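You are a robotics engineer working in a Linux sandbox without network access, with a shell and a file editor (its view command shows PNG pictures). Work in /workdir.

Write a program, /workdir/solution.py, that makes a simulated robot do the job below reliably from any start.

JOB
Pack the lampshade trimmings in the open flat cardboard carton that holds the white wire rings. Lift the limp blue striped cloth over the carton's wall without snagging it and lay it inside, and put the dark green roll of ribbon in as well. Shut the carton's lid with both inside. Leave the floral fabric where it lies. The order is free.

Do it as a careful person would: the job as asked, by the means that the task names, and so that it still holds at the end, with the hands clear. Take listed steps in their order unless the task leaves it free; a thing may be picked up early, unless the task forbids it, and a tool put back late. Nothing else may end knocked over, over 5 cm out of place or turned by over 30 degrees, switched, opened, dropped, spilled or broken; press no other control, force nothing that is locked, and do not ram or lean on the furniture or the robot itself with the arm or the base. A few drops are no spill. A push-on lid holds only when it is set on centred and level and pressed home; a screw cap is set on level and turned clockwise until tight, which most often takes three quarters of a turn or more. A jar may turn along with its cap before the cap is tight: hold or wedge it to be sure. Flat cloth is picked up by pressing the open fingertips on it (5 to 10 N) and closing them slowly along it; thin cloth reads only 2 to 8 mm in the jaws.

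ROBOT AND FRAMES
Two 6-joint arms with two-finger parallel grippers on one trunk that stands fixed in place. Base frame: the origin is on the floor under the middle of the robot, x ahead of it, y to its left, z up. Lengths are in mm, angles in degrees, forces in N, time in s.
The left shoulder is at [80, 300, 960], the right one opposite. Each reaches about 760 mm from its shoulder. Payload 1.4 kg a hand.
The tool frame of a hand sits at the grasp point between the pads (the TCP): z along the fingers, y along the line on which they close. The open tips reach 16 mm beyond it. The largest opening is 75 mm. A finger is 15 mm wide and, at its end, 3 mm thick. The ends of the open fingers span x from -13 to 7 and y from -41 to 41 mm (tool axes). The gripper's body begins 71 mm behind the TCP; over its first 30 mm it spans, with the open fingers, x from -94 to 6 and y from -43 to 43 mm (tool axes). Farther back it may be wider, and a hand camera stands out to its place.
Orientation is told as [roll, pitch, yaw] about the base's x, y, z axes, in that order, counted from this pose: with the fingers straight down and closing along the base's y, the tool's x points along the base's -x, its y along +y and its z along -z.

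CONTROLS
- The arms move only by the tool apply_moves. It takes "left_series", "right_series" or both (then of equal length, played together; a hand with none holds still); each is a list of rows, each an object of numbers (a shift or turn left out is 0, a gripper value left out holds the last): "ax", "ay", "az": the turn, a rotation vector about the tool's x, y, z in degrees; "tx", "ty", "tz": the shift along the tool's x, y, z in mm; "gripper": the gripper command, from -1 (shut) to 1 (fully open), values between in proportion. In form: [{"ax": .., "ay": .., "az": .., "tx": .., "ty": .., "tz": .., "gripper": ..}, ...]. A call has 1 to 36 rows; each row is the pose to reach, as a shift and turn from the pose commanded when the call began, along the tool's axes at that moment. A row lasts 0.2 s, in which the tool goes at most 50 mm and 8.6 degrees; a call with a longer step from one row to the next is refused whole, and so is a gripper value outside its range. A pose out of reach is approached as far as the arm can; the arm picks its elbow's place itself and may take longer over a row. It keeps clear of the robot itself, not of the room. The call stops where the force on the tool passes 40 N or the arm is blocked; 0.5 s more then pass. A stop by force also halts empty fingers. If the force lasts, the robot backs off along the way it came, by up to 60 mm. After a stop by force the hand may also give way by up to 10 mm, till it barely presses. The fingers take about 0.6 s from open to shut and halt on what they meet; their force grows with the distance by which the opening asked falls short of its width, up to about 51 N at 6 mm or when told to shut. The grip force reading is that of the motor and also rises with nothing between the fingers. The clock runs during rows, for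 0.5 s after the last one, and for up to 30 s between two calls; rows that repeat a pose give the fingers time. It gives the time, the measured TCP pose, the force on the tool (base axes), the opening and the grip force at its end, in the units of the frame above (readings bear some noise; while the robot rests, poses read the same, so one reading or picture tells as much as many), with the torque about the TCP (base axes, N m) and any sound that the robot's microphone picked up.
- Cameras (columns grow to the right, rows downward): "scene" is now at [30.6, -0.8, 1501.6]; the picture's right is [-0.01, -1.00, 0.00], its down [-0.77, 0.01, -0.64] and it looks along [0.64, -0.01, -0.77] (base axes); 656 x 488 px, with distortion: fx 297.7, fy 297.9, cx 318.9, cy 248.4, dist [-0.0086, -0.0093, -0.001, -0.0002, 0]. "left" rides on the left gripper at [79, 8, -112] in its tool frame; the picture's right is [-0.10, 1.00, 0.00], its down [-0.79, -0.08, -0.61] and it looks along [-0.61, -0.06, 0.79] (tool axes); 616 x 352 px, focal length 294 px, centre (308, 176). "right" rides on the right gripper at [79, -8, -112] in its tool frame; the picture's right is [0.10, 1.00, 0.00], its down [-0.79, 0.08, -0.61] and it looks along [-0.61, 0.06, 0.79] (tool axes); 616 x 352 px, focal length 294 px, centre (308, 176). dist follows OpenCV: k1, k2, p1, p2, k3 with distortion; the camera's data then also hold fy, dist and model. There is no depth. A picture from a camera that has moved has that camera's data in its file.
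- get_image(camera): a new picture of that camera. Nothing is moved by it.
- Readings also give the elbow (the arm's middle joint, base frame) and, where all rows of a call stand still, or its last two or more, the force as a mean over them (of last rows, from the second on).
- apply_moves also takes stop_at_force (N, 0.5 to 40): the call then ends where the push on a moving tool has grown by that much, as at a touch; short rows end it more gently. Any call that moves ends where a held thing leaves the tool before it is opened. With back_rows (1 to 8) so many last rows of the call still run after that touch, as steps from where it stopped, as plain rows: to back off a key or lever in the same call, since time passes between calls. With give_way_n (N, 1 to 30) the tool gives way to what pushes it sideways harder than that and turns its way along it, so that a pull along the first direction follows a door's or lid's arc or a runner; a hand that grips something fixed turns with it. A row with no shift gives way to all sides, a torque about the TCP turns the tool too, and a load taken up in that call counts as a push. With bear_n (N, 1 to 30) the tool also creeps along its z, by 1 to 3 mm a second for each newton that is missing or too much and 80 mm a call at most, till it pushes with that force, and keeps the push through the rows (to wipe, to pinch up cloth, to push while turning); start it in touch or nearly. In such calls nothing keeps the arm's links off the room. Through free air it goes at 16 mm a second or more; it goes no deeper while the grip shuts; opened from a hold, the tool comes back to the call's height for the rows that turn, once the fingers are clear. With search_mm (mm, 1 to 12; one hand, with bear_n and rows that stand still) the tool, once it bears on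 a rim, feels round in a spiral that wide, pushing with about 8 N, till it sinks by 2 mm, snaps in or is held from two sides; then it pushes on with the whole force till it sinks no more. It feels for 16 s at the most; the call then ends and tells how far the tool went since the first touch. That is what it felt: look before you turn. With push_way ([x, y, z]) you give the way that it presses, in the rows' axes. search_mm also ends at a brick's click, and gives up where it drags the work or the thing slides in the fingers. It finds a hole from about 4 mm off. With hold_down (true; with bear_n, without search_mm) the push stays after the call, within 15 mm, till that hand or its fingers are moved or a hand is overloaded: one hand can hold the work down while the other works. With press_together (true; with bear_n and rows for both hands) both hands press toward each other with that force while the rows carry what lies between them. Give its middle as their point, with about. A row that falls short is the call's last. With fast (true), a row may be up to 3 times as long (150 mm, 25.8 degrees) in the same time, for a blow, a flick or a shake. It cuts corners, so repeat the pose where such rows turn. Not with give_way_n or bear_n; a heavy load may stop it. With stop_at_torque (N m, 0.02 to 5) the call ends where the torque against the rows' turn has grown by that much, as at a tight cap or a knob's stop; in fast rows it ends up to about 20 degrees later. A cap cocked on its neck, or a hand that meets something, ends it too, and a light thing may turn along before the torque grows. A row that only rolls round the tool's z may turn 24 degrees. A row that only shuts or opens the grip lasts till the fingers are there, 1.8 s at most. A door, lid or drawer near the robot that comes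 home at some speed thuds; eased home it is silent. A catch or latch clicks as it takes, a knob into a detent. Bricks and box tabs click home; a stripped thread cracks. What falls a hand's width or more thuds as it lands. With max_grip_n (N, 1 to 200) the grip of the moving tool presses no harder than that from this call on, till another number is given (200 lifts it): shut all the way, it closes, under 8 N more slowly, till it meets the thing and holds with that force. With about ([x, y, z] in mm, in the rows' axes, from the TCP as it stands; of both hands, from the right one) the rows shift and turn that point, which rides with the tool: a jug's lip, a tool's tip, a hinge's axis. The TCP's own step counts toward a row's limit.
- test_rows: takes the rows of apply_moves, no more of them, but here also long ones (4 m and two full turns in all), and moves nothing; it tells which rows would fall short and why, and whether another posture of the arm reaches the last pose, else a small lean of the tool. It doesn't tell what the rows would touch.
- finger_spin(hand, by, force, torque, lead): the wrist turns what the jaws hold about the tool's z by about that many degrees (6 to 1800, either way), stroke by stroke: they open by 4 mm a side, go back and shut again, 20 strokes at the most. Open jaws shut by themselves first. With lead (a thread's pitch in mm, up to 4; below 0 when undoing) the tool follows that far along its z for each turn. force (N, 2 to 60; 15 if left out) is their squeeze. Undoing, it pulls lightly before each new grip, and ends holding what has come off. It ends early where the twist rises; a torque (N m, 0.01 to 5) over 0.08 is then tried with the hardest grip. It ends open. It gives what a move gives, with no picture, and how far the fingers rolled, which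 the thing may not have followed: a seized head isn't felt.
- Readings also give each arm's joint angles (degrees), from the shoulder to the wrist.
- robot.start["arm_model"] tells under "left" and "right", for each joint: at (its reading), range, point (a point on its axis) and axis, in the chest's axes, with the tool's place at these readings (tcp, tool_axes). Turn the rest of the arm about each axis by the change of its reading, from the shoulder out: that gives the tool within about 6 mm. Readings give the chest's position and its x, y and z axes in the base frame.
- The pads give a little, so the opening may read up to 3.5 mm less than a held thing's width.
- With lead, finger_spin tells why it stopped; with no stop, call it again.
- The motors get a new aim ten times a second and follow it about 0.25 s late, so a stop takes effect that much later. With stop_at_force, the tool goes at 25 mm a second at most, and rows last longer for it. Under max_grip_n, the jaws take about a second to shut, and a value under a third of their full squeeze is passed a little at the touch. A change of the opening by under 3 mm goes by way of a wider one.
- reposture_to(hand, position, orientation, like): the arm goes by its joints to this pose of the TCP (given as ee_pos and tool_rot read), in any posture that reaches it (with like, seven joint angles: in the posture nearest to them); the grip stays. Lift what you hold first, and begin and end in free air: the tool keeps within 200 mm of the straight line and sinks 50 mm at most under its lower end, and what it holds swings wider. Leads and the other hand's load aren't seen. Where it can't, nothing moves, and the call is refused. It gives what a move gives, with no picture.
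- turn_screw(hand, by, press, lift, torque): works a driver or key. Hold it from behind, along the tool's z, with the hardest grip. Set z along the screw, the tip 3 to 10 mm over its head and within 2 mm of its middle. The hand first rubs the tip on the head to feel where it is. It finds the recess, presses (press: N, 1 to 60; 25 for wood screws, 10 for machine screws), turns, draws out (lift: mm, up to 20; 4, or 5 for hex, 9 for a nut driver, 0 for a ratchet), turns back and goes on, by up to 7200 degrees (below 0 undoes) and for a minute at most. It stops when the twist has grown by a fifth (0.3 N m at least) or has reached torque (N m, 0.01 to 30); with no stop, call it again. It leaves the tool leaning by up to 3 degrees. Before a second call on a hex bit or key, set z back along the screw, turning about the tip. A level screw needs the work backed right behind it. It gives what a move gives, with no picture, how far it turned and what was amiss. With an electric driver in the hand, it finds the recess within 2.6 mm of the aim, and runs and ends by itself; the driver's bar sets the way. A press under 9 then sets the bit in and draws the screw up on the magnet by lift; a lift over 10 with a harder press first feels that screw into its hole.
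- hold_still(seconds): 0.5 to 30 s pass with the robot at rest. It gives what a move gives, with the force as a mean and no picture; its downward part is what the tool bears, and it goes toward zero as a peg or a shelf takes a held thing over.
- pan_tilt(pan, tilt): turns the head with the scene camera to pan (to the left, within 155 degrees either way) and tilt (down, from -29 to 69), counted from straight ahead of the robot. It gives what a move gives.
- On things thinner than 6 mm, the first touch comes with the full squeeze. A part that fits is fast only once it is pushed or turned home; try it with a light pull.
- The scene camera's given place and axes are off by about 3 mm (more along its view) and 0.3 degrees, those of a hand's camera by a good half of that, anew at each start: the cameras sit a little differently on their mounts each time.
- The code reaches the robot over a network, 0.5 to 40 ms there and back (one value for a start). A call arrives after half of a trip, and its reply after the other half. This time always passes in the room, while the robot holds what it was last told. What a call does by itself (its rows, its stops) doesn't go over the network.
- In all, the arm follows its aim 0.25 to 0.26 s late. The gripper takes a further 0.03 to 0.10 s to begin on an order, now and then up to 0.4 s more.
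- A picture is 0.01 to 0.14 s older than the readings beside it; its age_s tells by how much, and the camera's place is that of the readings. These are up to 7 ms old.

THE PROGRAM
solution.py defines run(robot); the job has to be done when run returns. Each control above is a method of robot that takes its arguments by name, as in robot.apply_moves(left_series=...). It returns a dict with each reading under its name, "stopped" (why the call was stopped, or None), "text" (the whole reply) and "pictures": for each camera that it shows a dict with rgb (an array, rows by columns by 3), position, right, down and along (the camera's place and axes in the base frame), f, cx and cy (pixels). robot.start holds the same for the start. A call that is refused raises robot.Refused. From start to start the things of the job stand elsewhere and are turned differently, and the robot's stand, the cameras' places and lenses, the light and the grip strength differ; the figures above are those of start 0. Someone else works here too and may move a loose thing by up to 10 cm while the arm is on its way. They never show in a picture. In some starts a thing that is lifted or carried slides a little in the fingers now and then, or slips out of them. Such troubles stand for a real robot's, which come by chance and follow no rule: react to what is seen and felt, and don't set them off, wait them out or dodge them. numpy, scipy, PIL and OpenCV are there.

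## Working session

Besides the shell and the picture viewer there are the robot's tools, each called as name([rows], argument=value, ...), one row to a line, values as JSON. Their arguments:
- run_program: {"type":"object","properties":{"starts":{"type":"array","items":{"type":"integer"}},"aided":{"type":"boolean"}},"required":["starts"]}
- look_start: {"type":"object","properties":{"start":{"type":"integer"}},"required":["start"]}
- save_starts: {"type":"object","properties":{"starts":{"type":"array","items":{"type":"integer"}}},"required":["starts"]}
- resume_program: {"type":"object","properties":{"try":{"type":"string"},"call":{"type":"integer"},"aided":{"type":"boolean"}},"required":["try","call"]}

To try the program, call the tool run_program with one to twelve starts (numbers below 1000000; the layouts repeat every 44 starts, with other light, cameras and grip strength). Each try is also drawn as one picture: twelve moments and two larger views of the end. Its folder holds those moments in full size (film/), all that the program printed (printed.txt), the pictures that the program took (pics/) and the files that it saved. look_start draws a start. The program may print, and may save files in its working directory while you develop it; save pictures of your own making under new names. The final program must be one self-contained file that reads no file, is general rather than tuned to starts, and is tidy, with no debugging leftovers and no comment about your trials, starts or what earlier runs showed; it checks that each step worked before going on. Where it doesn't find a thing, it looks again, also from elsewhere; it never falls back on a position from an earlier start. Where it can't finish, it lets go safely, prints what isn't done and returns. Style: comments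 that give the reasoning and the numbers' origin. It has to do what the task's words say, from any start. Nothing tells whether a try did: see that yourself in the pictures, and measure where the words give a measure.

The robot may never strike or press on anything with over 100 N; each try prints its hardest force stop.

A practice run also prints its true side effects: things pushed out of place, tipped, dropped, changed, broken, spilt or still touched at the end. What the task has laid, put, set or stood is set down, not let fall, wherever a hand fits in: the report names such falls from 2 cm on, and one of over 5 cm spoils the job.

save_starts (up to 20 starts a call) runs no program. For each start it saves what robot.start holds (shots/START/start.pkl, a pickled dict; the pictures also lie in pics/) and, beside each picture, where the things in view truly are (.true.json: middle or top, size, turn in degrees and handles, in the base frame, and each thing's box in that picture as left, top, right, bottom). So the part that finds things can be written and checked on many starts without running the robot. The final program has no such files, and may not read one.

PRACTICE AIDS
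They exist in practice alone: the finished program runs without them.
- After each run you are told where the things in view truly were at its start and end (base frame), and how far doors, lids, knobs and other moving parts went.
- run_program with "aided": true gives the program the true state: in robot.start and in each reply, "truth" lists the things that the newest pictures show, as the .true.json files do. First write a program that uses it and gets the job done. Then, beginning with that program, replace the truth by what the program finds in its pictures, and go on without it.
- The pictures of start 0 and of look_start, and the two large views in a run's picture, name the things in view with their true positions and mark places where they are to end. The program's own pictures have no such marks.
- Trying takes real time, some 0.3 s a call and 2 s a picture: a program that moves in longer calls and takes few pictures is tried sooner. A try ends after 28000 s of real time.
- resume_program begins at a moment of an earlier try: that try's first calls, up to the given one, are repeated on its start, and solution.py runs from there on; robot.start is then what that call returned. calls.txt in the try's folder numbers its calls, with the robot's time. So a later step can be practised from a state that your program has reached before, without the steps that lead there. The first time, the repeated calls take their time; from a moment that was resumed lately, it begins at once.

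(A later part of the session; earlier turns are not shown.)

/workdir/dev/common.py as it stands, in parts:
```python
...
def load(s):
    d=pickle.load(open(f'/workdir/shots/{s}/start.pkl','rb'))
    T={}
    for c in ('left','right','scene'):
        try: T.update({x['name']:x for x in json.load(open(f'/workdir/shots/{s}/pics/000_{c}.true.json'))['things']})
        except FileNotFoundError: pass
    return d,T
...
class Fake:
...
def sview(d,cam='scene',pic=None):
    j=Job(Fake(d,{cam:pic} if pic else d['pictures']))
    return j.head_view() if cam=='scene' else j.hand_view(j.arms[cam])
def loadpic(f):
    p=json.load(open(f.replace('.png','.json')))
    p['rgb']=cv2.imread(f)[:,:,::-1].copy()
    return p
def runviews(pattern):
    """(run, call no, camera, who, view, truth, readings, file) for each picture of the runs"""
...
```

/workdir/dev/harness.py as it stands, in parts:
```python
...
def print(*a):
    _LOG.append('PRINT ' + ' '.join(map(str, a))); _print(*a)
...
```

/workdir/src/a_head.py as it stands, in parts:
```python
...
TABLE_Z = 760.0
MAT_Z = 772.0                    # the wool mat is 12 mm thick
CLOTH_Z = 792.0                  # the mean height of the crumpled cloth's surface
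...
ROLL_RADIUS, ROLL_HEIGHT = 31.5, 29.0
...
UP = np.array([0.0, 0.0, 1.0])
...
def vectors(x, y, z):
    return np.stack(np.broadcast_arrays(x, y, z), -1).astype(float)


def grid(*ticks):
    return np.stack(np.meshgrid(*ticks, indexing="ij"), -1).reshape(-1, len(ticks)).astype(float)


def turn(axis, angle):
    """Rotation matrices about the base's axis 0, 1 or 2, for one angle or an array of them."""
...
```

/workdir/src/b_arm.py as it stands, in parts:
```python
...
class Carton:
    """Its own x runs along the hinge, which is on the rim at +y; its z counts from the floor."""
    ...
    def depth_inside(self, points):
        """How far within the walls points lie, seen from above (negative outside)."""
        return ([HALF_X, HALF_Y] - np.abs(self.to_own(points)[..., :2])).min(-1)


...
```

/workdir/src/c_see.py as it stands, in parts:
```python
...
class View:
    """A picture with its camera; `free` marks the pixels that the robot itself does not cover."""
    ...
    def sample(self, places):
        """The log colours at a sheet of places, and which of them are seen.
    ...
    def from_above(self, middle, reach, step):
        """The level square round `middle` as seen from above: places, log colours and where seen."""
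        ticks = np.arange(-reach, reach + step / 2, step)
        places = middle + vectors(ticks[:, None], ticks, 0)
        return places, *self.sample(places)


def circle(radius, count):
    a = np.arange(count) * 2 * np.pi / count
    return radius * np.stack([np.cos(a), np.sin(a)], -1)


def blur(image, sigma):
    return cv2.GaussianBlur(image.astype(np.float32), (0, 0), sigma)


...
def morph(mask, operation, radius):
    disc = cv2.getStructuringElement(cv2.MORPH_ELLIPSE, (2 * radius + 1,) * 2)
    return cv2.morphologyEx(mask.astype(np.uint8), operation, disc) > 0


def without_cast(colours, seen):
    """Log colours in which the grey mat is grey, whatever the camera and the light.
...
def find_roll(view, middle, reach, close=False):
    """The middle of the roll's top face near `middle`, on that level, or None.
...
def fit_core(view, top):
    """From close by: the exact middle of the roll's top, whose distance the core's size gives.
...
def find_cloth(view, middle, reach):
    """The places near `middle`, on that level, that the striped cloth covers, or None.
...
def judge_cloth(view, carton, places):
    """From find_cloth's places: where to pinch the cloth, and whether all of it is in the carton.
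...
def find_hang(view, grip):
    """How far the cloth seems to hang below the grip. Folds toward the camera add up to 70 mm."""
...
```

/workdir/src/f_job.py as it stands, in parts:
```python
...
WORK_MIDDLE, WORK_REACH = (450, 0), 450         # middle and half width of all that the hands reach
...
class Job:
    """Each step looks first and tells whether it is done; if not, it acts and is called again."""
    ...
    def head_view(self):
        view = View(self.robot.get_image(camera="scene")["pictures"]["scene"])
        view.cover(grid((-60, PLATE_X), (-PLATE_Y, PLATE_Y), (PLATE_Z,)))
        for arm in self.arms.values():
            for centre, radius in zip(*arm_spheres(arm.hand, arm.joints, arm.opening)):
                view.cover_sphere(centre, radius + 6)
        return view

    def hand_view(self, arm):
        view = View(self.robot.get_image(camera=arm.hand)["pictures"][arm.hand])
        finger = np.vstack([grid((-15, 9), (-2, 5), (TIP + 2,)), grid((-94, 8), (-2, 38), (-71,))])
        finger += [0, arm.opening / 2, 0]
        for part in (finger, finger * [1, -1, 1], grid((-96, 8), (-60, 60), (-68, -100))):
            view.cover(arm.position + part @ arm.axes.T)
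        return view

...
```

View /workdir/dev/z.jpg

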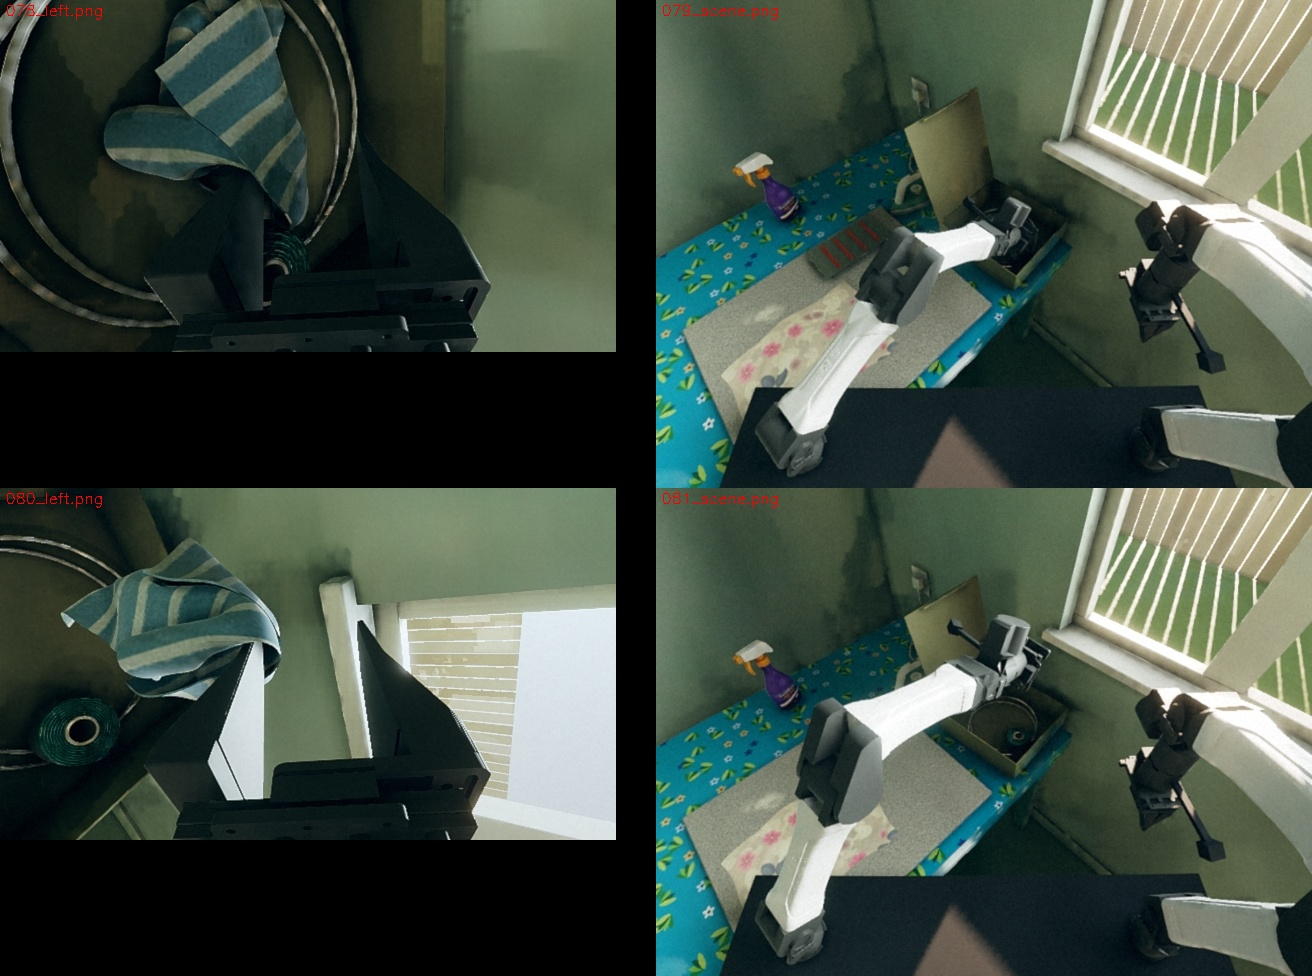

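save_starts(starts=[1062,5001,5002,5003,5004,5005,5006,5007,5008,5009,5010,5011,5012,5013,5014,5015,5016,5017,5018,5019])

```text
shots/1062: start.pkl, pics/000_scene.true.json, pics/000_right.true.json, pics/000_left.true.json
shots/5001: start.pkl, pics/000_scene.true.json, pics/000_right.true.json, pics/000_left.true.json
shots/5002: start.pkl, pics/000_scene.true.json, pics/000_right.true.json, pics/000_left.true.json
shots/5003: start.pkl, pics/000_scene.true.json, pics/000_right.true.json, pics/000_left.true.json
shots/5004: start.pkl, pics/000_scene.true.json, pics/000_right.true.json, pics/000_left.true.json
shots/5005: start.pkl, pics/000_scene.true.json, pics/000_right.true.json, pics/000_left.true.json
shots/5006: start.pkl, pics/000_scene.true.json, pics/000_right.true.json, pics/000_left.true.json
shots/5007: start.pkl, pics/000_scene.true.json, pics/000_right.true.json, pics/000_left.true.json
shots/5008: start.pkl, pics/000_scene.true.json, pics/000_right.true.json, pics/000_left.true.json
shots/5009: start.pkl, pics/000_scene.true.json, pics/000_right.true.json, pics/000_left.true.json
shots/5010: start.pkl, pics/000_scene.true.json, pics/000_right.true.json, pics/000_left.true.json
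shots/5011: start.pkl, pics/000_scene.true.json, pics/000_right.true.json, pics/000_left.true.json
shots/5012: start.pkl, pics/000_scene.true.json, pics/000_right.true.json, pics/000_left.true.json
shots/5013: start.pkl, pics/000_scene.true.json, pics/000_right.true.json, pics/000_left.true.json
shots/5014: start.pkl, pics/000_scene.true.json, pics/000_right.true.json, pics/000_left.true.json
shots/5015: start.pkl, pics/000_scene.true.json, pics/000_right.true.json, pics/000_left.true.json
shots/5016: start.pkl, pics/000_scene.true.json, pics/000_right.true.json, pics/000_left.true.json
shots/5017: start.pkl, pics/000_scene.true.json, pics/000_right.true.json, pics/000_left.true.json
shots/5018: start.pkl, pics/000_scene.true.json, pics/000_right.true.json, pics/000_left.true.json
shots/5019: start.pkl, pics/000_scene.true.json, pics/000_right.true.json, pics/000_left.true.json
```

```bash
cd /workdir; cat dev/tcarton.py dev/tthings.py; ls dev; df -h /workdir | tail -1; du -sh shots/5001
```

```text
exec(open('/workdir/dev/common.py').read())
def report(s,v,T):
    t0=time.time()
    tb=find_table(v); m=np.array(T['wool pressing mat']['centre'])
    if tb is None: print(s,'NO TABLE'); return
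    P=carton_places(tb)
    c=fit_carton(v,P,LID_OPEN); t=T['ring carton']
    err=lambda c: np.array([c.x-t['centre'][0],c.y-t['centre'][1],(c.yaw-t['yaw']+180)%360-180])
    good=[f for f in FITS if abs(err(f[2])).max()<20]; bad=[f for f in FITS if abs(err(f[2])).max()>=20]
    g=max(good or [(0,1,0)],key=lambda f:f[0]); b=max(bad or [(0,1,0)],key=lambda f:f[0])
    print(s,'tab %.0f %.0f %.0f'%(np.degrees(np.arctan2(tb[0][0,1],tb[0][0,0])),*(tb[1]-tb[0]@m)[[0,3]]),len(P)//1000,c and 'err %.0f lid %.0f %.1fs'%(abs(err(c)).max(),c.lid,time.time()-t0),'good %.0f %.2f bad %.0f %.2f'%(g[0],g[0]/g[1],b[0],b[0]/b[1]),flush=True)
if __name__=='__main__':
  for s in map(int,sys.argv[1:]):
    d,T=load(s); report(s,sview(d),T)
exec(open('/workdir/dev/common.py').read())
tiles=[]
for run,n,cam,who,v,T,rd,f in runviews(sys.argv[1]):
    if who!='pick_up': continue
    v=v(); h='left' if rd['left_width']>1 else 'right'; g=np.array(rd[h+'_ee_pos']); t=T['striped rag']
    pl=find_cloth(v,g-80*UP,220); im=v.rgb[...,::-1].astype(np.uint8).copy()
    im=cv2.resize(im,None,fx=3,fy=3); c=(v.project(g)*3).astype(int)
    if pl is not None:
        m=np.zeros(im.shape[:2],np.uint8)
        for p in (v.project(pl)*3+1).astype(int): cv2.circle(m,tuple(p),3,1,-1)
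        cv2.drawContours(im,cv2.findContours(m,0,1)[0],-1,(0,0,255))
    for d in (0,100,200): cv2.circle(im,tuple((v.project(g-d*UP)*3+1).astype(int)),3,(0,255,255),-1)
    im=np.pad(im,((200,200),(200,200),(0,0)))[c[1]+50:c[1]+400,c[0]+25:c[0]+375].copy()
    cv2.putText(im,f"{run} {find_hang(v,g):.0f} true {g[2]-min(p[2] for p in t['own_corners']+t['corners']):.0f}",(5,20),0,.6,(0,0,255),2); tiles.append(im)
while len(tiles)%4: tiles.append(tiles[0]*0)
cv2.imwrite('z.jpg',np.vstack([np.hstack(tiles[i:i+4]) for i in range(0,len(tiles),4)]))
a.pk
b.pk
base.py
build.sh
clothset.pkl
common.py
drop.py
e1.py
e2.py
e3.py
e4.py
e5.py
e6.py
e7.py
ed.py
ends.py
final_028.py
harness.py
kin.py
lg.sh
lidexp.py
m1.txt
m2.txt
mkset.py
newcloth.py
probe.py
rollset.pkl
room.py
sheet.py
sheet0.jpg
sheet12.jpg
sheet24.jpg
sheet36.jpg
sum.py
t.py
t1.py
t10.py
t11.py
t12.py
t13.py
t14.py
t15.py
t16.py
t17.py
t18.py
t2.py
t3.py
t4.py
t5.py
t6.py
t7.py
t8.py
t9.py
tcarry.py
tcarton.py
tile.py
tlid.py
tmoved.py
tplan.py
trefit.py
troute.py
tthings.py
z.jpg
zoom.py
/dev/vda        252G  3.8G   78G   5% /
3.4M	shots/5001
```

save_starts(starts=[5020,5021,5022,5023,5024,5025,5026,5027,5028,5029,5030,5031,5032,5033,5034,5035,5036,5037,5038,5039])

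```text
shots/5020: start.pkl, pics/000_scene.true.json, pics/000_right.true.json, pics/000_left.true.json
shots/5021: start.pkl, pics/000_scene.true.json, pics/000_right.true.json, pics/000_left.true.json
shots/5022: start.pkl, pics/000_scene.true.json, pics/000_right.true.json, pics/000_left.true.json
shots/5023: start.pkl, pics/000_scene.true.json, pics/000_right.true.json, pics/000_left.true.json
shots/5024: start.pkl, pics/000_scene.true.json, pics/000_right.true.json, pics/000_left.true.json
shots/5025: start.pkl, pics/000_scene.true.json, pics/000_right.true.json, pics/000_left.true.json
shots/5026: start.pkl, pics/000_scene.true.json, pics/000_right.true.json, pics/000_left.true.json
shots/5027: start.pkl, pics/000_scene.true.json, pics/000_right.true.json, pics/000_left.true.json
shots/5028: start.pkl, pics/000_scene.true.json, pics/000_right.true.json, pics/000_left.true.json
shots/5029: start.pkl, pics/000_scene.true.json, pics/000_right.true.json, pics/000_left.true.json
shots/5030: start.pkl, pics/000_scene.true.json, pics/000_right.true.json, pics/000_left.true.json
shots/5031: start.pkl, pics/000_scene.true.json, pics/000_right.true.json, pics/000_left.true.json
shots/5032: start.pkl, pics/000_scene.true.json, pics/000_right.true.json, pics/000_left.true.json
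shots/5033: start.pkl, pics/000_scene.true.json, pics/000_right.true.json, pics/000_left.true.json
shots/5034: start.pkl, pics/000_scene.true.json, pics/000_right.true.json, pics/000_left.true.json
shots/5035: start.pkl, pics/000_scene.true.json, pics/000_right.true.json, pics/000_left.true.json
shots/5036: start.pkl, pics/000_scene.true.json, pics/000_right.true.json, pics/000_left.true.json
shots/5037: start.pkl, pics/000_scene.true.json, pics/000_right.true.json, pics/000_left.true.json
shots/5038: start.pkl, pics/000_scene.true.json, pics/000_right.true.json, pics/000_left.true.json
shots/5039: start.pkl, pics/000_scene.true.json, pics/000_right.true.json, pics/000_left.true.json
```

save_starts(starts=[5040,5041,5042,5043,5044,5045,5046,5047,5048,5049,5050,5051,5052,5053,5054,5055,5056,5057,5058,5059])

```text
shots/5040: start.pkl, pics/000_scene.true.json, pics/000_right.true.json, pics/000_left.true.json
shots/5041: start.pkl, pics/000_scene.true.json, pics/000_right.true.json, pics/000_left.true.json
shots/5042: start.pkl, pics/000_scene.true.json, pics/000_right.true.json, pics/000_left.true.json
shots/5043: start.pkl, pics/000_scene.true.json, pics/000_right.true.json, pics/000_left.true.json
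shots/5044: start.pkl, pics/000_scene.true.json, pics/000_right.true.json, pics/000_left.true.json
shots/5045: start.pkl, pics/000_scene.true.json, pics/000_right.true.json, pics/000_left.true.json
shots/5046: start.pkl, pics/000_scene.true.json, pics/000_right.true.json, pics/000_left.true.json
shots/5047: start.pkl, pics/000_scene.true.json, pics/000_right.true.json, pics/000_left.true.json
shots/5048: start.pkl, pics/000_scene.true.json, pics/000_right.true.json, pics/000_left.true.json
shots/5049: start.pkl, pics/000_scene.true.json, pics/000_right.true.json, pics/000_left.true.json
shots/5050: start.pkl, pics/000_scene.true.json, pics/000_right.true.json, pics/000_left.true.json
shots/5051: start.pkl, pics/000_scene.true.json, pics/000_right.true.json, pics/000_left.true.json
shots/5052: start.pkl, pics/000_scene.true.json, pics/000_right.true.json, pics/000_left.true.json
shots/5053: start.pkl, pics/000_scene.true.json, pics/000_right.true.json, pics/000_left.true.json
shots/5054: start.pkl, pics/000_scene.true.json, pics/000_right.true.json, pics/000_left.true.json
shots/5055: start.pkl, pics/000_scene.true.json, pics/000_right.true.json, pics/000_left.true.json
shots/5056: start.pkl, pics/000_scene.true.json, pics/000_right.true.json, pics/000_left.true.json
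shots/5057: start.pkl, pics/000_scene.true.json, pics/000_right.true.json, pics/000_left.true.json
shots/5058: start.pkl, pics/000_scene.true.json, pics/000_right.true.json, pics/000_left.true.json
shots/5059: start.pkl, pics/000_scene.true.json, pics/000_right.true.json, pics/000_left.true.json
```

save_starts(starts=[5060,5061,5062,5063,5064,5065,5066,5067,5068,5069,5070,5071,5072,5073,5074,5075,5076,5077,5078,5079])

```text
shots/5060: start.pkl, pics/000_scene.true.json, pics/000_right.true.json, pics/000_left.true.json
shots/5061: start.pkl, pics/000_scene.true.json, pics/000_right.true.json, pics/000_left.true.json
shots/5062: start.pkl, pics/000_scene.true.json, pics/000_right.true.json, pics/000_left.true.json
shots/5063: start.pkl, pics/000_scene.true.json, pics/000_right.true.json, pics/000_left.true.json
shots/5064: start.pkl, pics/000_scene.true.json, pics/000_right.true.json, pics/000_left.true.json
shots/5065: start.pkl, pics/000_scene.true.json, pics/000_right.true.json, pics/000_left.true.json
shots/5066: start.pkl, pics/000_scene.true.json, pics/000_right.true.json, pics/000_left.true.json
shots/5067: start.pkl, pics/000_scene.true.json, pics/000_right.true.json, pics/000_left.true.json
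shots/5068: start.pkl, pics/000_scene.true.json, pics/000_right.true.json, pics/000_left.true.json
shots/5069: start.pkl, pics/000_scene.true.json, pics/000_right.true.json, pics/000_left.true.json
shots/5070: start.pkl, pics/000_scene.true.json, pics/000_right.true.json, pics/000_left.true.json
shots/5071: start.pkl, pics/000_scene.true.json, pics/000_right.true.json, pics/000_left.true.json
shots/5072: start.pkl, pics/000_scene.true.json, pics/000_right.true.json, pics/000_left.true.json
shots/5073: start.pkl, pics/000_scene.true.json, pics/000_right.true.json, pics/000_left.true.json
shots/5074: start.pkl, pics/000_scene.true.json, pics/000_right.true.json, pics/000_left.true.json
shots/5075: start.pkl, pics/000_scene.true.json, pics/000_right.true.json, pics/000_left.true.json
shots/5076: start.pkl, pics/000_scene.true.json, pics/000_right.true.json, pics/000_left.true.json
shots/5077: start.pkl, pics/000_scene.true.json, pics/000_right.true.json, pics/000_left.true.json
shots/5078: start.pkl, pics/000_scene.true.json, pics/000_right.true.json, pics/000_left.true.json
shots/5079: start.pkl, pics/000_scene.true.json, pics/000_right.true.json, pics/000_left.true.json
```

save_starts(starts=[5080,5081,5082,5083,5084,5085,5086,5087,5088,5089,5090,5091,5092,5093,5094,5095,5096,5097,5098,5099])

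```text
shots/5080: start.pkl, pics/000_scene.true.json, pics/000_right.true.json, pics/000_left.true.json
shots/5081: start.pkl, pics/000_scene.true.json, pics/000_right.true.json, pics/000_left.true.json
shots/5082: start.pkl, pics/000_scene.true.json, pics/000_right.true.json, pics/000_left.true.json
shots/5083: start.pkl, pics/000_scene.true.json, pics/000_right.true.json, pics/000_left.true.json
shots/5084: start.pkl, pics/000_scene.true.json, pics/000_right.true.json, pics/000_left.true.json
shots/5085: start.pkl, pics/000_scene.true.json, pics/000_right.true.json, pics/000_left.true.json
shots/5086: start.pkl, pics/000_scene.true.json, pics/000_right.true.json, pics/000_left.true.json
shots/5087: start.pkl, pics/000_scene.true.json, pics/000_right.true.json, pics/000_left.true.json
shots/5088: start.pkl, pics/000_scene.true.json, pics/000_right.true.json, pics/000_left.true.json
shots/5089: start.pkl, pics/000_scene.true.json, pics/000_right.true.json, pics/000_left.true.json
shots/5090: start.pkl, pics/000_scene.true.json, pics/000_right.true.json, pics/000_left.true.json
shots/5091: start.pkl, pics/000_scene.true.json, pics/000_right.true.json, pics/000_left.true.json
shots/5092: start.pkl, pics/000_scene.true.json, pics/000_right.true.json, pics/000_left.true.json
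shots/5093: start.pkl, pics/000_scene.true.json, pics/000_right.true.json, pics/000_left.true.json
shots/5094: start.pkl, pics/000_scene.true.json, pics/000_right.true.json, pics/000_left.true.json
shots/5095: start.pkl, pics/000_scene.true.json, pics/000_right.true.json, pics/000_left.true.json
shots/5096: start.pkl, pics/000_scene.true.json, pics/000_right.true.json, pics/000_left.true.json
shots/5097: start.pkl, pics/000_scene.true.json, pics/000_right.true.json, pics/000_left.true.json
shots/5098: start.pkl, pics/000_scene.true.json, pics/000_right.true.json, pics/000_left.true.json
shots/5099: start.pkl, pics/000_scene.true.json, pics/000_right.true.json, pics/000_left.true.json
```

save_starts(starts=[5100,5101,5102,5103,5104,5105,5106,5107,5108,5109,5110,5111,5112,5113,5114,5115,5116,5117,5118,5119])

```text
shots/5100: start.pkl, pics/000_scene.true.json, pics/000_right.true.json, pics/000_left.true.json
shots/5101: start.pkl, pics/000_scene.true.json, pics/000_right.true.json, pics/000_left.true.json
shots/5102: start.pkl, pics/000_scene.true.json, pics/000_right.true.json, pics/000_left.true.json
shots/5103: start.pkl, pics/000_scene.true.json, pics/000_right.true.json, pics/000_left.true.json
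shots/5104: start.pkl, pics/000_scene.true.json, pics/000_right.true.json, pics/000_left.true.json
shots/5105: start.pkl, pics/000_scene.true.json, pics/000_right.true.json, pics/000_left.true.json
shots/5106: start.pkl, pics/000_scene.true.json, pics/000_right.true.json, pics/000_left.true.json
shots/5107: start.pkl, pics/000_scene.true.json, pics/000_right.true.json, pics/000_left.true.json
shots/5108: start.pkl, pics/000_scene.true.json, pics/000_right.true.json, pics/000_left.true.json
shots/5109: start.pkl, pics/000_scene.true.json, pics/000_right.true.json, pics/000_left.true.json
shots/5110: start.pkl, pics/000_scene.true.json, pics/000_right.true.json, pics/000_left.true.json
shots/5111: start.pkl, pics/000_scene.true.json, pics/000_right.true.json, pics/000_left.true.json
shots/5112: start.pkl, pics/000_scene.true.json, pics/000_right.true.json, pics/000_left.true.json
shots/5113: start.pkl, pics/000_scene.true.json, pics/000_right.true.json, pics/000_left.true.json
shots/5114: start.pkl, pics/000_scene.true.json, pics/000_right.true.json, pics/000_left.true.json
shots/5115: start.pkl, pics/000_scene.true.json, pics/000_right.true.json, pics/000_left.true.json
shots/5116: start.pkl, pics/000_scene.true.json, pics/000_right.true.json, pics/000_left.true.json
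shots/5117: start.pkl, pics/000_scene.true.json, pics/000_right.true.json, pics/000_left.true.json
shots/5118: start.pkl, pics/000_scene.true.json, pics/000_right.true.json, pics/000_left.true.json
shots/5119: start.pkl, pics/000_scene.true.json, pics/000_right.true.json, pics/000_left.true.json
```

save_starts(starts=[5120,5121,5122,5123,5124,5125,5126,5127,5128,5129,5130,5131,5132,5133,5134,5135,5136,5137,5138,5139])

```text
shots/5120: start.pkl, pics/000_scene.true.json, pics/000_right.true.json, pics/000_left.true.json
shots/5121: start.pkl, pics/000_scene.true.json, pics/000_right.true.json, pics/000_left.true.json
shots/5122: start.pkl, pics/000_scene.true.json, pics/000_right.true.json, pics/000_left.true.json
shots/5123: start.pkl, pics/000_scene.true.json, pics/000_right.true.json, pics/000_left.true.json
shots/5124: start.pkl, pics/000_scene.true.json, pics/000_right.true.json, pics/000_left.true.json
shots/5125: start.pkl, pics/000_scene.true.json, pics/000_right.true.json, pics/000_left.true.json
shots/5126: start.pkl, pics/000_scene.true.json, pics/000_right.true.json, pics/000_left.true.json
shots/5127: start.pkl, pics/000_scene.true.json, pics/000_right.true.json, pics/000_left.true.json
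shots/5128: start.pkl, pics/000_scene.true.json, pics/000_right.true.json, pics/000_left.true.json
shots/5129: start.pkl, pics/000_scene.true.json, pics/000_right.true.json, pics/000_left.true.json
shots/5130: start.pkl, pics/000_scene.true.json, pics/000_right.true.json, pics/000_left.true.json
shots/5131: start.pkl, pics/000_scene.true.json, pics/000_right.true.json, pics/000_left.true.json
shots/5132: start.pkl, pics/000_scene.true.json, pics/000_right.true.json, pics/000_left.true.json
shots/5133: start.pkl, pics/000_scene.true.json, pics/000_right.true.json, pics/000_left.true.json
shots/5134: start.pkl, pics/000_scene.true.json, pics/000_right.true.json, pics/000_left.true.json
shots/5135: start.pkl, pics/000_scene.true.json, pics/000_right.true.json, pics/000_left.true.json
shots/5136: start.pkl, pics/000_scene.true.json, pics/000_right.true.json, pics/000_left.true.json
shots/5137: start.pkl, pics/000_scene.true.json, pics/000_right.true.json, pics/000_left.true.json
shots/5138: start.pkl, pics/000_scene.true.json, pics/000_right.true.json, pics/000_left.true.json
shots/5139: start.pkl, pics/000_scene.true.json, pics/000_right.true.json, pics/000_left.true.json
```

```bash
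cd /workdir/dev && cat > tcast.py <<'EOF'
from common import *
import os
def allstarts():
    """start -> (scene picture at the start, readings or None)"""
    out={}
    for r in sorted(glob.glob('/workdir/runs/*')):
        s=int(r.split('start')[1]); f=r+'/pics/000_scene.png'
        if os.path.exists(f): out[s]=r+'/pics/000_'
    for r in glob.glob('/workdir/shots/*'): out[int(r.split('/')[-1])]=r+'/pics/000_'
    return dict(sorted(out.items()))
def get(s,pre,cam='scene'):
    d,T=load(s if 'shots' in pre else s%44)
    return sview(d,cam,loadpic(pre+cam+'.png')),T
def matpoints(T):
    m=T['wool pressing mat']; sz=m['size']
    P=vectors(*grid(np.arange(-.45,.45,.02)*sz[0],np.arange(-.45,.45,.02)*sz[1]).T,6)@turn(2,m['yaw']).T+m['centre']
    ok=np.ones(len(P),bool)
    for n,r in (('ribbon roll',70),('striped rag',130),('iron rest',160),('ring carton',260)):
        if n in T: ok&=np.linalg.norm((P-T[n]['centre'])[:,:2],axis=1)>r
    poly=np.float32(T['floral fabric piece']['own_corners'])[:,:2]
    ok&=np.array([cv2.pointPolygonTest(poly,(float(p[0]),float(p[1])),True)<-25 for p in P])
    return P[ok]
def truecast(v,T):
    c,seen=v.sample(matpoints(T)[None]); c=c[seen]
    if len(c)<20: return np.full(3,np.nan)
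    return np.array([np.median(c[:,0]-c[:,1]),np.median(c[:,2]-c[:,1]),np.median(c[:,1])])
if __name__=='__main__':
    R=[]
    for s,pre in allstarts().items():
        row=[s]
        for cam in ('scene','left'):
            v,T=get(s,pre,cam); row+=list(truecast(v,T))
        R.append(row)
    R=np.array(R); np.save('cast.npy',R); np.set_printoptions(precision=2,suppress=True,linewidth=150)
    print(len(R)); print(np.nanpercentile(R[:,1:],[0,1,5,25,50,75,95,99,100],axis=0))
    o=np.argsort(R[:,1]-R[:,2]); print(R[o[:6]]); print(R[o[-14:]]); print(R[np.argsort(R[:,3])[:5]])
EOF
python3 tcast.py
```

```text
Traceback (most recent call last):
  File "/workdir/dev/tcast.py", line 32, in <module>
    v,T=get(s,pre,cam); row+=list(truecast(v,T))
                                  ~~~~~~~~^^^^^
  File "/workdir/dev/tcast.py", line 24, in truecast
    c,seen=v.sample(matpoints(T)[None]); c=c[seen]
                    ~~~~~~~~~^^^
  File "/workdir/dev/tcast.py", line 21, in matpoints
    ok&=np.array([cv2.pointPolygonTest(poly,(float(p[0]),float(p[1])),True)<-25 for p in P])
                  ~~~~~~~~~~~~~~~~~~~~^^^^^^^^^^^^^^^^^^^^^^^^^^^^^^^^^^^^^
cv2.error: OpenCV(4.12.0) /io/opencv/modules/imgproc/src/geometry.cpp:105: error: (-215:Assertion failed) total >= 0 && (depth == CV_32S || depth == CV_32F) in function 'pointPolygonTest'
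```

```bash
cd /workdir/dev && sed -i "s/\['own_corners'\])\[:,:2\]/['own_corners'])[:,:2].copy()/" tcast.py && python3 -c "
from common import *
print(load(5)[1]['wool pressing mat'])" && python3 tcast.py
```

```text
{'name': 'wool pressing mat', 'centre': [346.0, 347.0, 766.0], 'size': [600.0, 500.0, 12.0], 'yaw': -45.0, 'tilt': 0, 'foot_top_z': [760.0, 772.0], 'box': [15, 209, 313, 452]}
277
[[-0.13 -0.24  4.58 -0.14 -0.25  4.7 ]
 [-0.1  -0.22  4.67 -0.12 -0.23  4.73]
 [-0.09 -0.19  4.83 -0.09 -0.2   4.77]
 [-0.05 -0.14  4.98 -0.05 -0.15  4.92]
 [-0.03 -0.12  5.1  -0.03 -0.13  5.01]
 [-0.01 -0.09  5.19 -0.01 -0.1   5.12]
 [ 0.02 -0.05  5.31  0.02 -0.06  5.31]
 [ 0.03 -0.03  5.36  0.04 -0.04  5.4 ]
 [ 0.1  -0.01  5.49  0.06 -0.04  5.44]]
[[5134.     -0.07   -0.01    5.26     nan     nan     nan]
 [  90.     -0.07   -0.02    5.13   -0.08   -0.05    4.97]
 [5080.     -0.09   -0.04    4.92   -0.11   -0.04    4.98]
 [5088.     -0.08   -0.04    5.07   -0.07   -0.08    5.06]
 [5096.     -0.1    -0.07    4.9      nan     nan     nan]
 [  51.     -0.07   -0.04    5.29   -0.04   -0.1     5.35]]
[[5044.      0.03   -0.17    4.95    0.     -0.19    4.77]
 [  44.      0.02   -0.19    5.11     nan     nan     nan]
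 [5104.      0.02   -0.19    5.01     nan     nan     nan]
 [5061.      0.01   -0.2     5.13     nan     nan     nan]
 [5090.      0.03   -0.19    4.99     nan     nan     nan]
 [5094.      0.     -0.21    4.9      nan     nan     nan]
 [5062.      0.03   -0.19    5.27    0.04   -0.22    5.03]
 [1033.      0.02   -0.2     5.07     nan     nan     nan]
 [1047.      0.01   -0.21    4.62   -0.02   -0.25    4.77]
 [5029.      0.     -0.23    4.93    0.01   -0.2     4.75]
 [5050.      0.02   -0.22    4.58     nan     nan     nan]
 [  13.      0.03   -0.21    4.91   -0.01   -0.21    4.81]
 [5043.      0.02   -0.24    4.73     nan     nan     nan]
 [1062.      0.1    -0.2     4.86     nan     nan     nan]]
[[5021.     -0.06   -0.14    4.58   -0.03   -0.19    4.73]
 [5050.      0.02   -0.22    4.58     nan     nan     nan]
 [1047.      0.01   -0.21    4.62   -0.02   -0.25    4.77]
 [5002.     -0.02   -0.09    4.69     nan     nan     nan]
 [  65.     -0.05   -0.23    4.73     nan     nan     nan]]
```

```bash
cd /workdir/dev && cat > tcast2.py <<'EOF'
from tcast import *
def cur(colours,seen):
    return (colours-without_cast(colours,seen))[0,0,[0,2]]
def it(wins,c0=(-0.03,-0.12),pr=(40,60),g0=4.4):
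    def f(colours,seen):
        red, green, blue = np.moveaxis(blur(colours, 1), -1, 0)
        h=np.stack([red-green,blue-green],-1)[seen&(green>g0)]; c=np.array(c0)
        for w in wins:
            g=h[(np.abs(h-c)<w).all(1)]
            if len(g)>200: c=np.array([np.percentile(g[:,0],pr[0]),np.percentile(g[:,1],pr[1])])
        return c
    return f
E={'cur':cur,'once':it([.14]),'2':it([.14,.12]),'3':it([.14,.12,.1]),'3b':it([.15,.1,.07]),'3c':it([.12,.12,.12]),'4':it([.15,.12,.1,.08],pr=(50,60)),'5':it([.15,.12,.1,.08],pr=(50,70))}
rng=np.random.default_rng(0); err={}
for s,pre in list(allstarts().items())[int(sys.argv[1])::3]:
    v,T=get(s,pre); base=v.rgb.copy(); c0=truecast(v,T)[:2]
    for mode in (0,1):
        if mode:
            a=rng.uniform(0,2*np.pi); want=np.array([-.03,-.12])+np.array([np.cos(a)*.13,np.sin(a)*.15]); d=want-c0
            v.rgb=np.clip(base*np.exp(np.array([d[0],0,d[1]])*1.08),0,255).astype(np.float32)
        t=truecast(v,T)[:2]
        ctx={'table':v.from_above(vectors(550, 100, TABLE_Z), 700, 4)[1:],'pic':(np.log(v.rgb+12),v.free>0),'work':v.from_above(vectors(*WORK_MIDDLE,CLOTH_Z),WORK_REACH,4)[1:]}
        for k,a in ctx.items():
            for n,f in E.items(): err.setdefault((mode,k,n),[]).append(np.abs(f(*a)-t).max())
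for k,e in err.items(): print(k,np.percentile(e,[50,90,97,100]).round(3))
EOF
time python3 tcast2.py 0
```

```text
(0, 'table', 'cur') [0.012 0.033 0.048 0.111]
(0, 'table', 'once') [0.012 0.033 0.044 0.072]
(0, 'table', '2') [0.01  0.029 0.061 0.093]
(0, 'table', '3') [0.01  0.029 0.087 0.108]
(0, 'table', '3b') [0.008 0.022 0.054 0.132]
(0, 'table', '3c') [0.01  0.026 0.045 0.096]
(0, 'table', '4') [0.009 0.022 0.038 0.111]
(0, 'table', '5') [0.016 0.038 0.06  0.076]
(0, 'pic', 'cur') [0.032 0.102 0.122 0.131]
(0, 'pic', 'once') [0.027 0.093 0.109 0.12 ]
(0, 'pic', '2') [0.038 0.116 0.131 0.141]
(0, 'pic', '3') [0.038 0.131 0.14  0.163]
(0, 'pic', '3b') [0.035 0.123 0.135 0.163]
(0, 'pic', '3c') [0.032 0.121 0.138 0.151]
(0, 'pic', '4') [0.022 0.112 0.129 0.146]
(0, 'pic', '5') [0.023 0.108 0.117 0.128]
(0, 'work', 'cur') [0.008 0.023 0.036 0.096]
(0, 'work', 'once') [0.009 0.022 0.045 0.047]
(0, 'work', '2') [0.009 0.023 0.039 0.068]
(0, 'work', '3') [0.009 0.019 0.029 0.086]
(0, 'work', '3b') [0.007 0.02  0.025 0.046]
(0, 'work', '3c') [0.008 0.021 0.037 0.08 ]
(0, 'work', '4') [0.008 0.018 0.025 0.046]
(0, 'work', '5') [0.012 0.033 0.051 0.056]
(1, 'table', 'cur') [0.067 0.156 0.179 0.185]
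(1, 'table', 'once') [0.041 0.128 0.149 0.172]
(1, 'table', '2') [0.013 0.155 0.181 0.214]
(1, 'table', '3') [0.013 0.17  0.193 0.224]
(1, 'table', '3b') [0.012 0.173 0.196 0.229]
(1, 'table', '3c') [0.014 0.184 0.197 0.223]
(1, 'table', '4') [0.009 0.076 0.15  0.261]
(1, 'table', '5') [0.019 0.041 0.081 0.18 ]
(1, 'pic', 'cur') [0.07  0.142 0.163 0.218]
(1, 'pic', 'once') [0.037 0.128 0.15  0.183]
(1, 'pic', '2') [0.042 0.144 0.19  0.222]
(1, 'pic', '3') [0.062 0.157 0.2   0.237]
(1, 'pic', '3b') [0.018 0.152 0.201 0.237]
(1, 'pic', '3c') [0.068 0.162 0.196 0.234]
(1, 'pic', '4') [0.023 0.123 0.168 0.207]
(1, 'pic', '5') [0.023 0.117 0.168 0.233]
(1, 'work', 'cur') [0.058 0.131 0.157 0.202]
(1, 'work', 'once') [0.02  0.082 0.159 0.193]
(1, 'work', '2') [0.009 0.039 0.193 0.23 ]
(1, 'work', '3') [0.009 0.025 0.207 0.262]
(1, 'work', '3b') [0.008 0.025 0.194 0.264]
(1, 'work', '3c') [0.009 0.047 0.201 0.237]
(1, 'work', '4') [0.008 0.023 0.197 0.266]
(1, 'work', '5') [0.012 0.03  0.051 0.177]
real	0m55.976s
user	0m55.302s
sys	0m1.148s
```

```bash
cd /workdir/dev && cat > mkcast.py <<'EOF'
from tcast import *
D=[]
def sheets(v):
    out={}
    for k,(m,r) in {'work':((450,0),450),'near':((380,200),300)}.items():
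        _,c,seen=v.from_above(vectors(*m,MAT_Z),r,4); seen=morph(seen,cv2.MORPH_ERODE,2)
        out[k]=blur(c,1)[seen][::3]
    return out
for s,pre in allstarts().items():
    v,T=get(s,pre); D.append(('start',s,truecast(v,T),sheets(v)))
d0=load(0)[0]
for r in sorted(glob.glob('/workdir/runs/02[3-8]*')):
    s=int(r.split('start')[1]); T=load(s%44)[1]
    for f in sorted(glob.glob(r+'/pics/*t.png'))[2:]:
        v=View(loadpic(f)); t=truecast(v,T)
        D.append(('hand',f,t,sheets(v)))
pickle.dump(D,open('castset.pkl','wb')); print(len(D))
EOF
python3 mkcast.py; cat > tcast3.py <<'EOF'
import pickle,numpy as np
D=pickle.load(open('castset.pkl','rb'))
def it(wins,pr=(50,60),g0=4.4,top=0,c0=(-0.03,-0.12)):
    def f(C):
        C=C[C[:,1]>g0]; h=C[:,[0,2]]-C[:,[1]]; c=np.array(c0)
        for w in wins:
            m=(np.abs(h-c)<w).all(1)
            if m.sum()<40: break
            if top: m&=C[:,1]>=np.percentile(C[m,1],top)
            c=np.array([np.percentile(h[m,0],pr[0]),np.percentile(h[m,1],pr[1])])
        return c
    return f
def two(w=.16,p=80,w2=(.08,.06),g0=4.4,pr=50):
    def f(C):
        C=C[C[:,1]>g0]; h=C[:,[0,2]]-C[:,[1]]; c=np.array((-0.03,-0.12))
        m=(np.abs(h-c)<w).all(1)
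        if m.sum()<40: return c
        h=h[m]; c=np.median(h[h[:,1]>np.percentile(h[:,1],p)],0)
        for x in w2: c=np.median(h[(np.abs(h-c)<x).all(1)],0)
        return c
    return f
E={'cur':it([np.array([.14,.12])],(40,60),c0=(-.06,-.11)),'4':it([.15,.12,.1,.08]),'5':it([.15,.12,.1,.08],(50,70)),'5s':it([.15,.1,.05],(50,70)),'5t':it([.15,.1,.05],(50,70),top=30),'6':it([.18,.1,.05],(50,70)),'7':it([.18,.1,.05],(40,70)),'8':it([.2],(50,65)),
 'two':two(),'two50':two(.2,50),'two50b':two(.2,50,(.06,)),'two50c':two(.2,40,()),'two60':two(.2,60,(.06,))}
for kind in ('start','hand'):
  for k in ('work','near'):
    for n,f in E.items():
        rng=np.random.default_rng(0); e=[[],[]]
        for kd,s,t,S in D:
            if kd!=kind or np.isnan(t[0]): continue
            a=rng.uniform(0,2*np.pi); want=np.array([-.03,-.12])+np.array([np.cos(a)*.13,np.sin(a)*.15]); d=want-t[:2]
            e[0].append(np.abs(f(S[k])-t[:2]).max()); e[1].append(np.abs(f(S[k]+[d[0],0,d[1]])-want).max())
        print(kind,k,n.ljust(6),len(e[0]),*[(np.percentile(x,[50,90,98,100])*1000).round().astype(int) for x in e])
EOF
python3 tcast3.py 2>&1 | grep -v -i warn
```

```text
488
start work cur    277 [  9  27  50 108] [ 59 134 182 215]
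start work 4      277 [ 7 20 37 57] [  7  27 196 248]
start work 5      277 [11 30 50 61] [ 11  30  53 185]
start work 5s     277 [10 31 50 68] [ 10  31  55 189]
start work 5t     277 [ 19  53  77 129] [ 19  53  86 183]
start work 6      277 [10 30 50 67] [10 31 50 68]
start work 7      277 [11 31 50 67] [11 30 54 82]
start work 8      277 [11 31 50 53] [11 30 49 94]
start work two    277 [  6  23 103 175] [  6  37 122 173]
start work two50  277 [ 6 20 34 53] [ 6 20 33 53]
start work two50b 277 [ 6 20 34 54] [ 6 20 40 55]
start work two50c 277 [ 9 29 43 60] [11 32 46 63]
start work two60  277 [ 6 21 40 58] [  7  24  53 101]
start near cur    277 [ 9 22 43 75] [ 37 129 161 212]
start near 4      277 [ 6 19 35 53] [  6  19  35 191]
start near 5      277 [ 9 27 44 56] [  9  27  44 188]
start near 5s     277 [ 9 27 48 57] [  9  27  47 188]
start near 5t     277 [14 38 58 68] [14 39 58 64]
start near 6      277 [ 9 27 48 57] [ 9 27 48 57]
start near 7      277 [10 27 47 57] [10 27 47 57]
start near 8      277 [10 25 37 54] [ 9 24 36 50]
start near two    277 [ 6 20 36 96] [  6  72 170 178]
start near two50  277 [ 5 18 33 50] [ 5 18 33 50]
start near two50b 277 [ 6 18 34 51] [ 6 18 34 50]
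start near two50c 277 [11 30 44 56] [10 29 40 51]
start near two60  277 [ 7 20 35 51] [ 6 20 36 51]
hand work cur    130 [ 34 199 331 383] [ 72 137 189 200]
hand work 4      130 [ 28 205 353 399] [ 29 127 204 263]
hand work 5      130 [ 35 204 353 399] [ 33 126 204 260]
hand work 5s     130 [ 35 203 358 400] [ 30 110 202 233]
hand work 5t     130 [ 19 208 366 403] [ 17 110 204 260]
hand work 6      130 [ 35 203 357 400] [ 33 109 202 246]
hand work 7      130 [ 33 199 328 396] [ 28 109 198 219]
hand work 8      130 [ 38 205 299 392] [ 30  86 198 225]
hand work two    130 [ 58 173 296 347] [ 41 134 193 210]
hand work two50  130 [ 22 204 356 400] [ 22  90 197 235]
hand work two50b 130 [ 34 204 355 395] [ 34  94 197 223]
hand work two50c 130 [ 37 200 337 386] [ 34  83 194 214]
hand work two60  130 [ 48 201 338 366] [ 39 112 197 217]
hand near cur    130 [ 29 201 340 383] [ 70 141 162 197]
hand near 4      130 [ 21 207 356 400] [ 21 131 200 257]
hand near 5      130 [ 26 206 355 400] [ 25 130 201 255]
hand near 5s     130 [ 21 204 360 400] [ 23 105 202 228]
hand near 5t     130 [ 17 209 366 404] [ 17 110 204 247]
hand near 6      130 [ 22 204 360 400] [ 21 101 202 235]
hand near 7      130 [ 23 200 353 397] [ 21 109 199 212]
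hand near 8      130 [ 30 206 342 393] [ 26  95 194 215]
hand near two    130 [ 34 181 297 351] [ 34 139 198 210]
hand near two50  130 [ 22 204 358 400] [ 19 101 195 228]
hand near two50b 130 [ 29 203 354 397] [ 27  99 198 209]
hand near two50c 130 [ 28 201 334 388] [ 28  83 197 201]
hand near two60  130 [ 29 203 323 367] [ 35 121 199 202]
```

```bash
cd /workdir/dev && python3 -c "
import numpy as np
R=np.load('cast.npy'); d=(R[:,4:6]-R[:,1:3]); d=d[~np.isnan(d[:,0])]; print(len(d),d.mean(0),d.std(0),np.abs(d).max(0), R[:,1:3].std(0))"
cat ed.py; cat > treg.py <<'EOF'
"""regression of all detectors on the aided runs' pictures; argv: pattern, step, first, cast radius"""
from common import *
import collections
pat,step,first,rad=sys.argv[1],int(sys.argv[2]),int(sys.argv[3]),float(sys.argv[4])
N=collections.Counter(); last=None; k=-1
for run,n,cam,who,_,T,rd,f in runviews(pat):
    if run!=last:
        k+=1; last=run; rng=np.random.default_rng(k); a=rng.uniform(0,2*np.pi); gain=np.exp(rad*np.array([np.cos(a),0,np.sin(a)])); cast=None
    if k%step!=first or 'ring carton' not in T: continue
    if who not in ('locate','hand_views','grip_roll','grip_cloth','pick_up'): continue
    p=loadpic(f); p['rgb']=np.clip(p['rgb']*gain,0,255)
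    j=Job(Fake(rd,{cam:p}))
    if cast is not None: j.cast=cast
    v=j.head_view() if cam=='scene' else j.hand_view(j.arms[cam]); cast=getattr(j,'cast',None)
    c=T['ring carton']; C=Carton(*c['centre'][:2],c['yaw'],105)
    def res(tag,r):
        N[tag,r]+=1
        if r!='ok' and len(sys.argv)>5: print(run,n,tag,r)
    if who in('locate','hand_views'):
        if 'ribbon roll' in T:
            t=np.array(T['ribbon roll']['centre']); r=find_roll(v,vectors(*WORK_MIDDLE,MAT_Z+ROLL_HEIGHT),WORK_REACH)
            res(who+' roll '+('in' if C.depth_inside(t)>0 else 'out'),'none' if r is None else 'ok' if np.linalg.norm((r-t)[:2])<45 else 'WRONG')
        if 'striped rag' in T:
            t=np.array(T['striped rag']['centre']); r,ins=judge_cloth(v,C,find_cloth(v,vectors(*WORK_MIDDLE,CLOTH_Z),WORK_REACH))
            res(who+' cloth '+('in' if C.depth_inside(t)>0 else 'out'),'none' if r is None else 'WRONG' if np.linalg.norm((r-t)[:2])>70 else 'ok' if ins==(C.depth_inside(t)>0) else 'misjudged')
    elif who=='grip_roll':
        t=np.array(T['ribbon roll']['centre']); r=find_roll(v,t+14*UP,100,True)
        res(who,'none' if r is None else 'ok' if np.linalg.norm((fit_core(v,r)-t)[:2])<32 else 'WRONG')
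    elif who=='grip_cloth':
        pinch=vectors(*rd[cam+'_ee_pos'][:2],CLOTH_Z); pl=find_cloth(v,pinch,130)
        res(who,'none' if pl is None else 'ok' if ((pl-pinch)[:,:2]@circle(1,16).T).max(0).min()>=12 else 'edge')
    elif who=='pick_up':
        h='left' if rd['left_width']>1 else 'right'; g=find_hang(v,np.array(rd[h+'_ee_pos']))
        res(who,'none' if g==0 else 'ok' if g<200 else 'LOW')
for t in sorted({t for t,_ in N}): print(t,{r:c for (a,r),c in N.items() if a==t},end='; ')
print()
EOF
ls -d ../runs/*/views.pkl | cut -d/ -f3 | cut -d_ -f1 | uniq -c | tr '\n' ' '; (time python3 treg.py '0[12]*' 1 0 0 > r0.txt) 2>&1 | grep real & python3 treg.py '0[12]*' 1 0 0.1 > r1.txt; wait; cat r0.txt r1.txt
```

```text
172 [-0.00357137 -0.01594593] [0.03650797 0.02833186] [0.14206553 0.12286329] [0.03305255 0.04186408]
def P(f): return f if f.startswith('/') else '/workdir/src/'+{'a':'a_head','b':'b_arm','c':'c_see','d':'d_plan','e':'e_move','f':'f_job'}[f]+'.py'
def sub(f,a,b):
    f=P(f); s=open(f).read(); assert s.count(a)==1,(f,a,s.count(a)); open(f,'w').write(s.replace(a,b))
def cut(f,a,b,new):
    f=P(f); s=open(f).read(); i=s.index(a); j=s.index(b,i) if b else len(s); old=s[i:j]; open(f,'w').write(s[:i]+new+s[j:]); return old
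      3 008       4 009       7 010       6 011       6 013       6 014      10 015       1 016      12 017       6 018       4 019       8 024 real	4m18.646s
grip_cloth {'edge': 25, 'ok': 67, 'none': 2}; grip_roll {'ok': 195, 'none': 7, 'WRONG': 3}; hand_views cloth in {'ok': 4}; hand_views cloth out {'none': 22, 'ok': 11, 'WRONG': 1}; hand_views roll in {'ok': 8, 'none': 12, 'WRONG': 2}; hand_views roll out {'none': 16}; locate cloth in {'ok': 48, 'none': 4, 'misjudged': 9}; locate cloth out {'ok': 256}; locate roll in {'ok': 178, 'none': 20}; locate roll out {'ok': 111, 'none': 8}; pick_up {'ok': 47, 'none': 22, 'LOW': 2}; 
grip_cloth {'edge': 20, 'ok': 73, 'none': 1}; grip_roll {'ok': 195, 'none': 7, 'WRONG': 3}; hand_views cloth in {'ok': 4}; hand_views cloth out {'none': 21, 'ok': 11, 'WRONG': 2}; hand_views roll in {'ok': 8, 'none': 13, 'WRONG': 1}; hand_views roll out {'none': 16}; locate cloth in {'ok': 48, 'none': 4, 'misjudged': 9}; locate cloth out {'ok': 256}; locate roll in {'ok': 178, 'none': 20}; locate roll out {'ok': 111, 'none': 8}; pick_up {'ok': 46, 'none': 23, 'LOW': 2}; 
```

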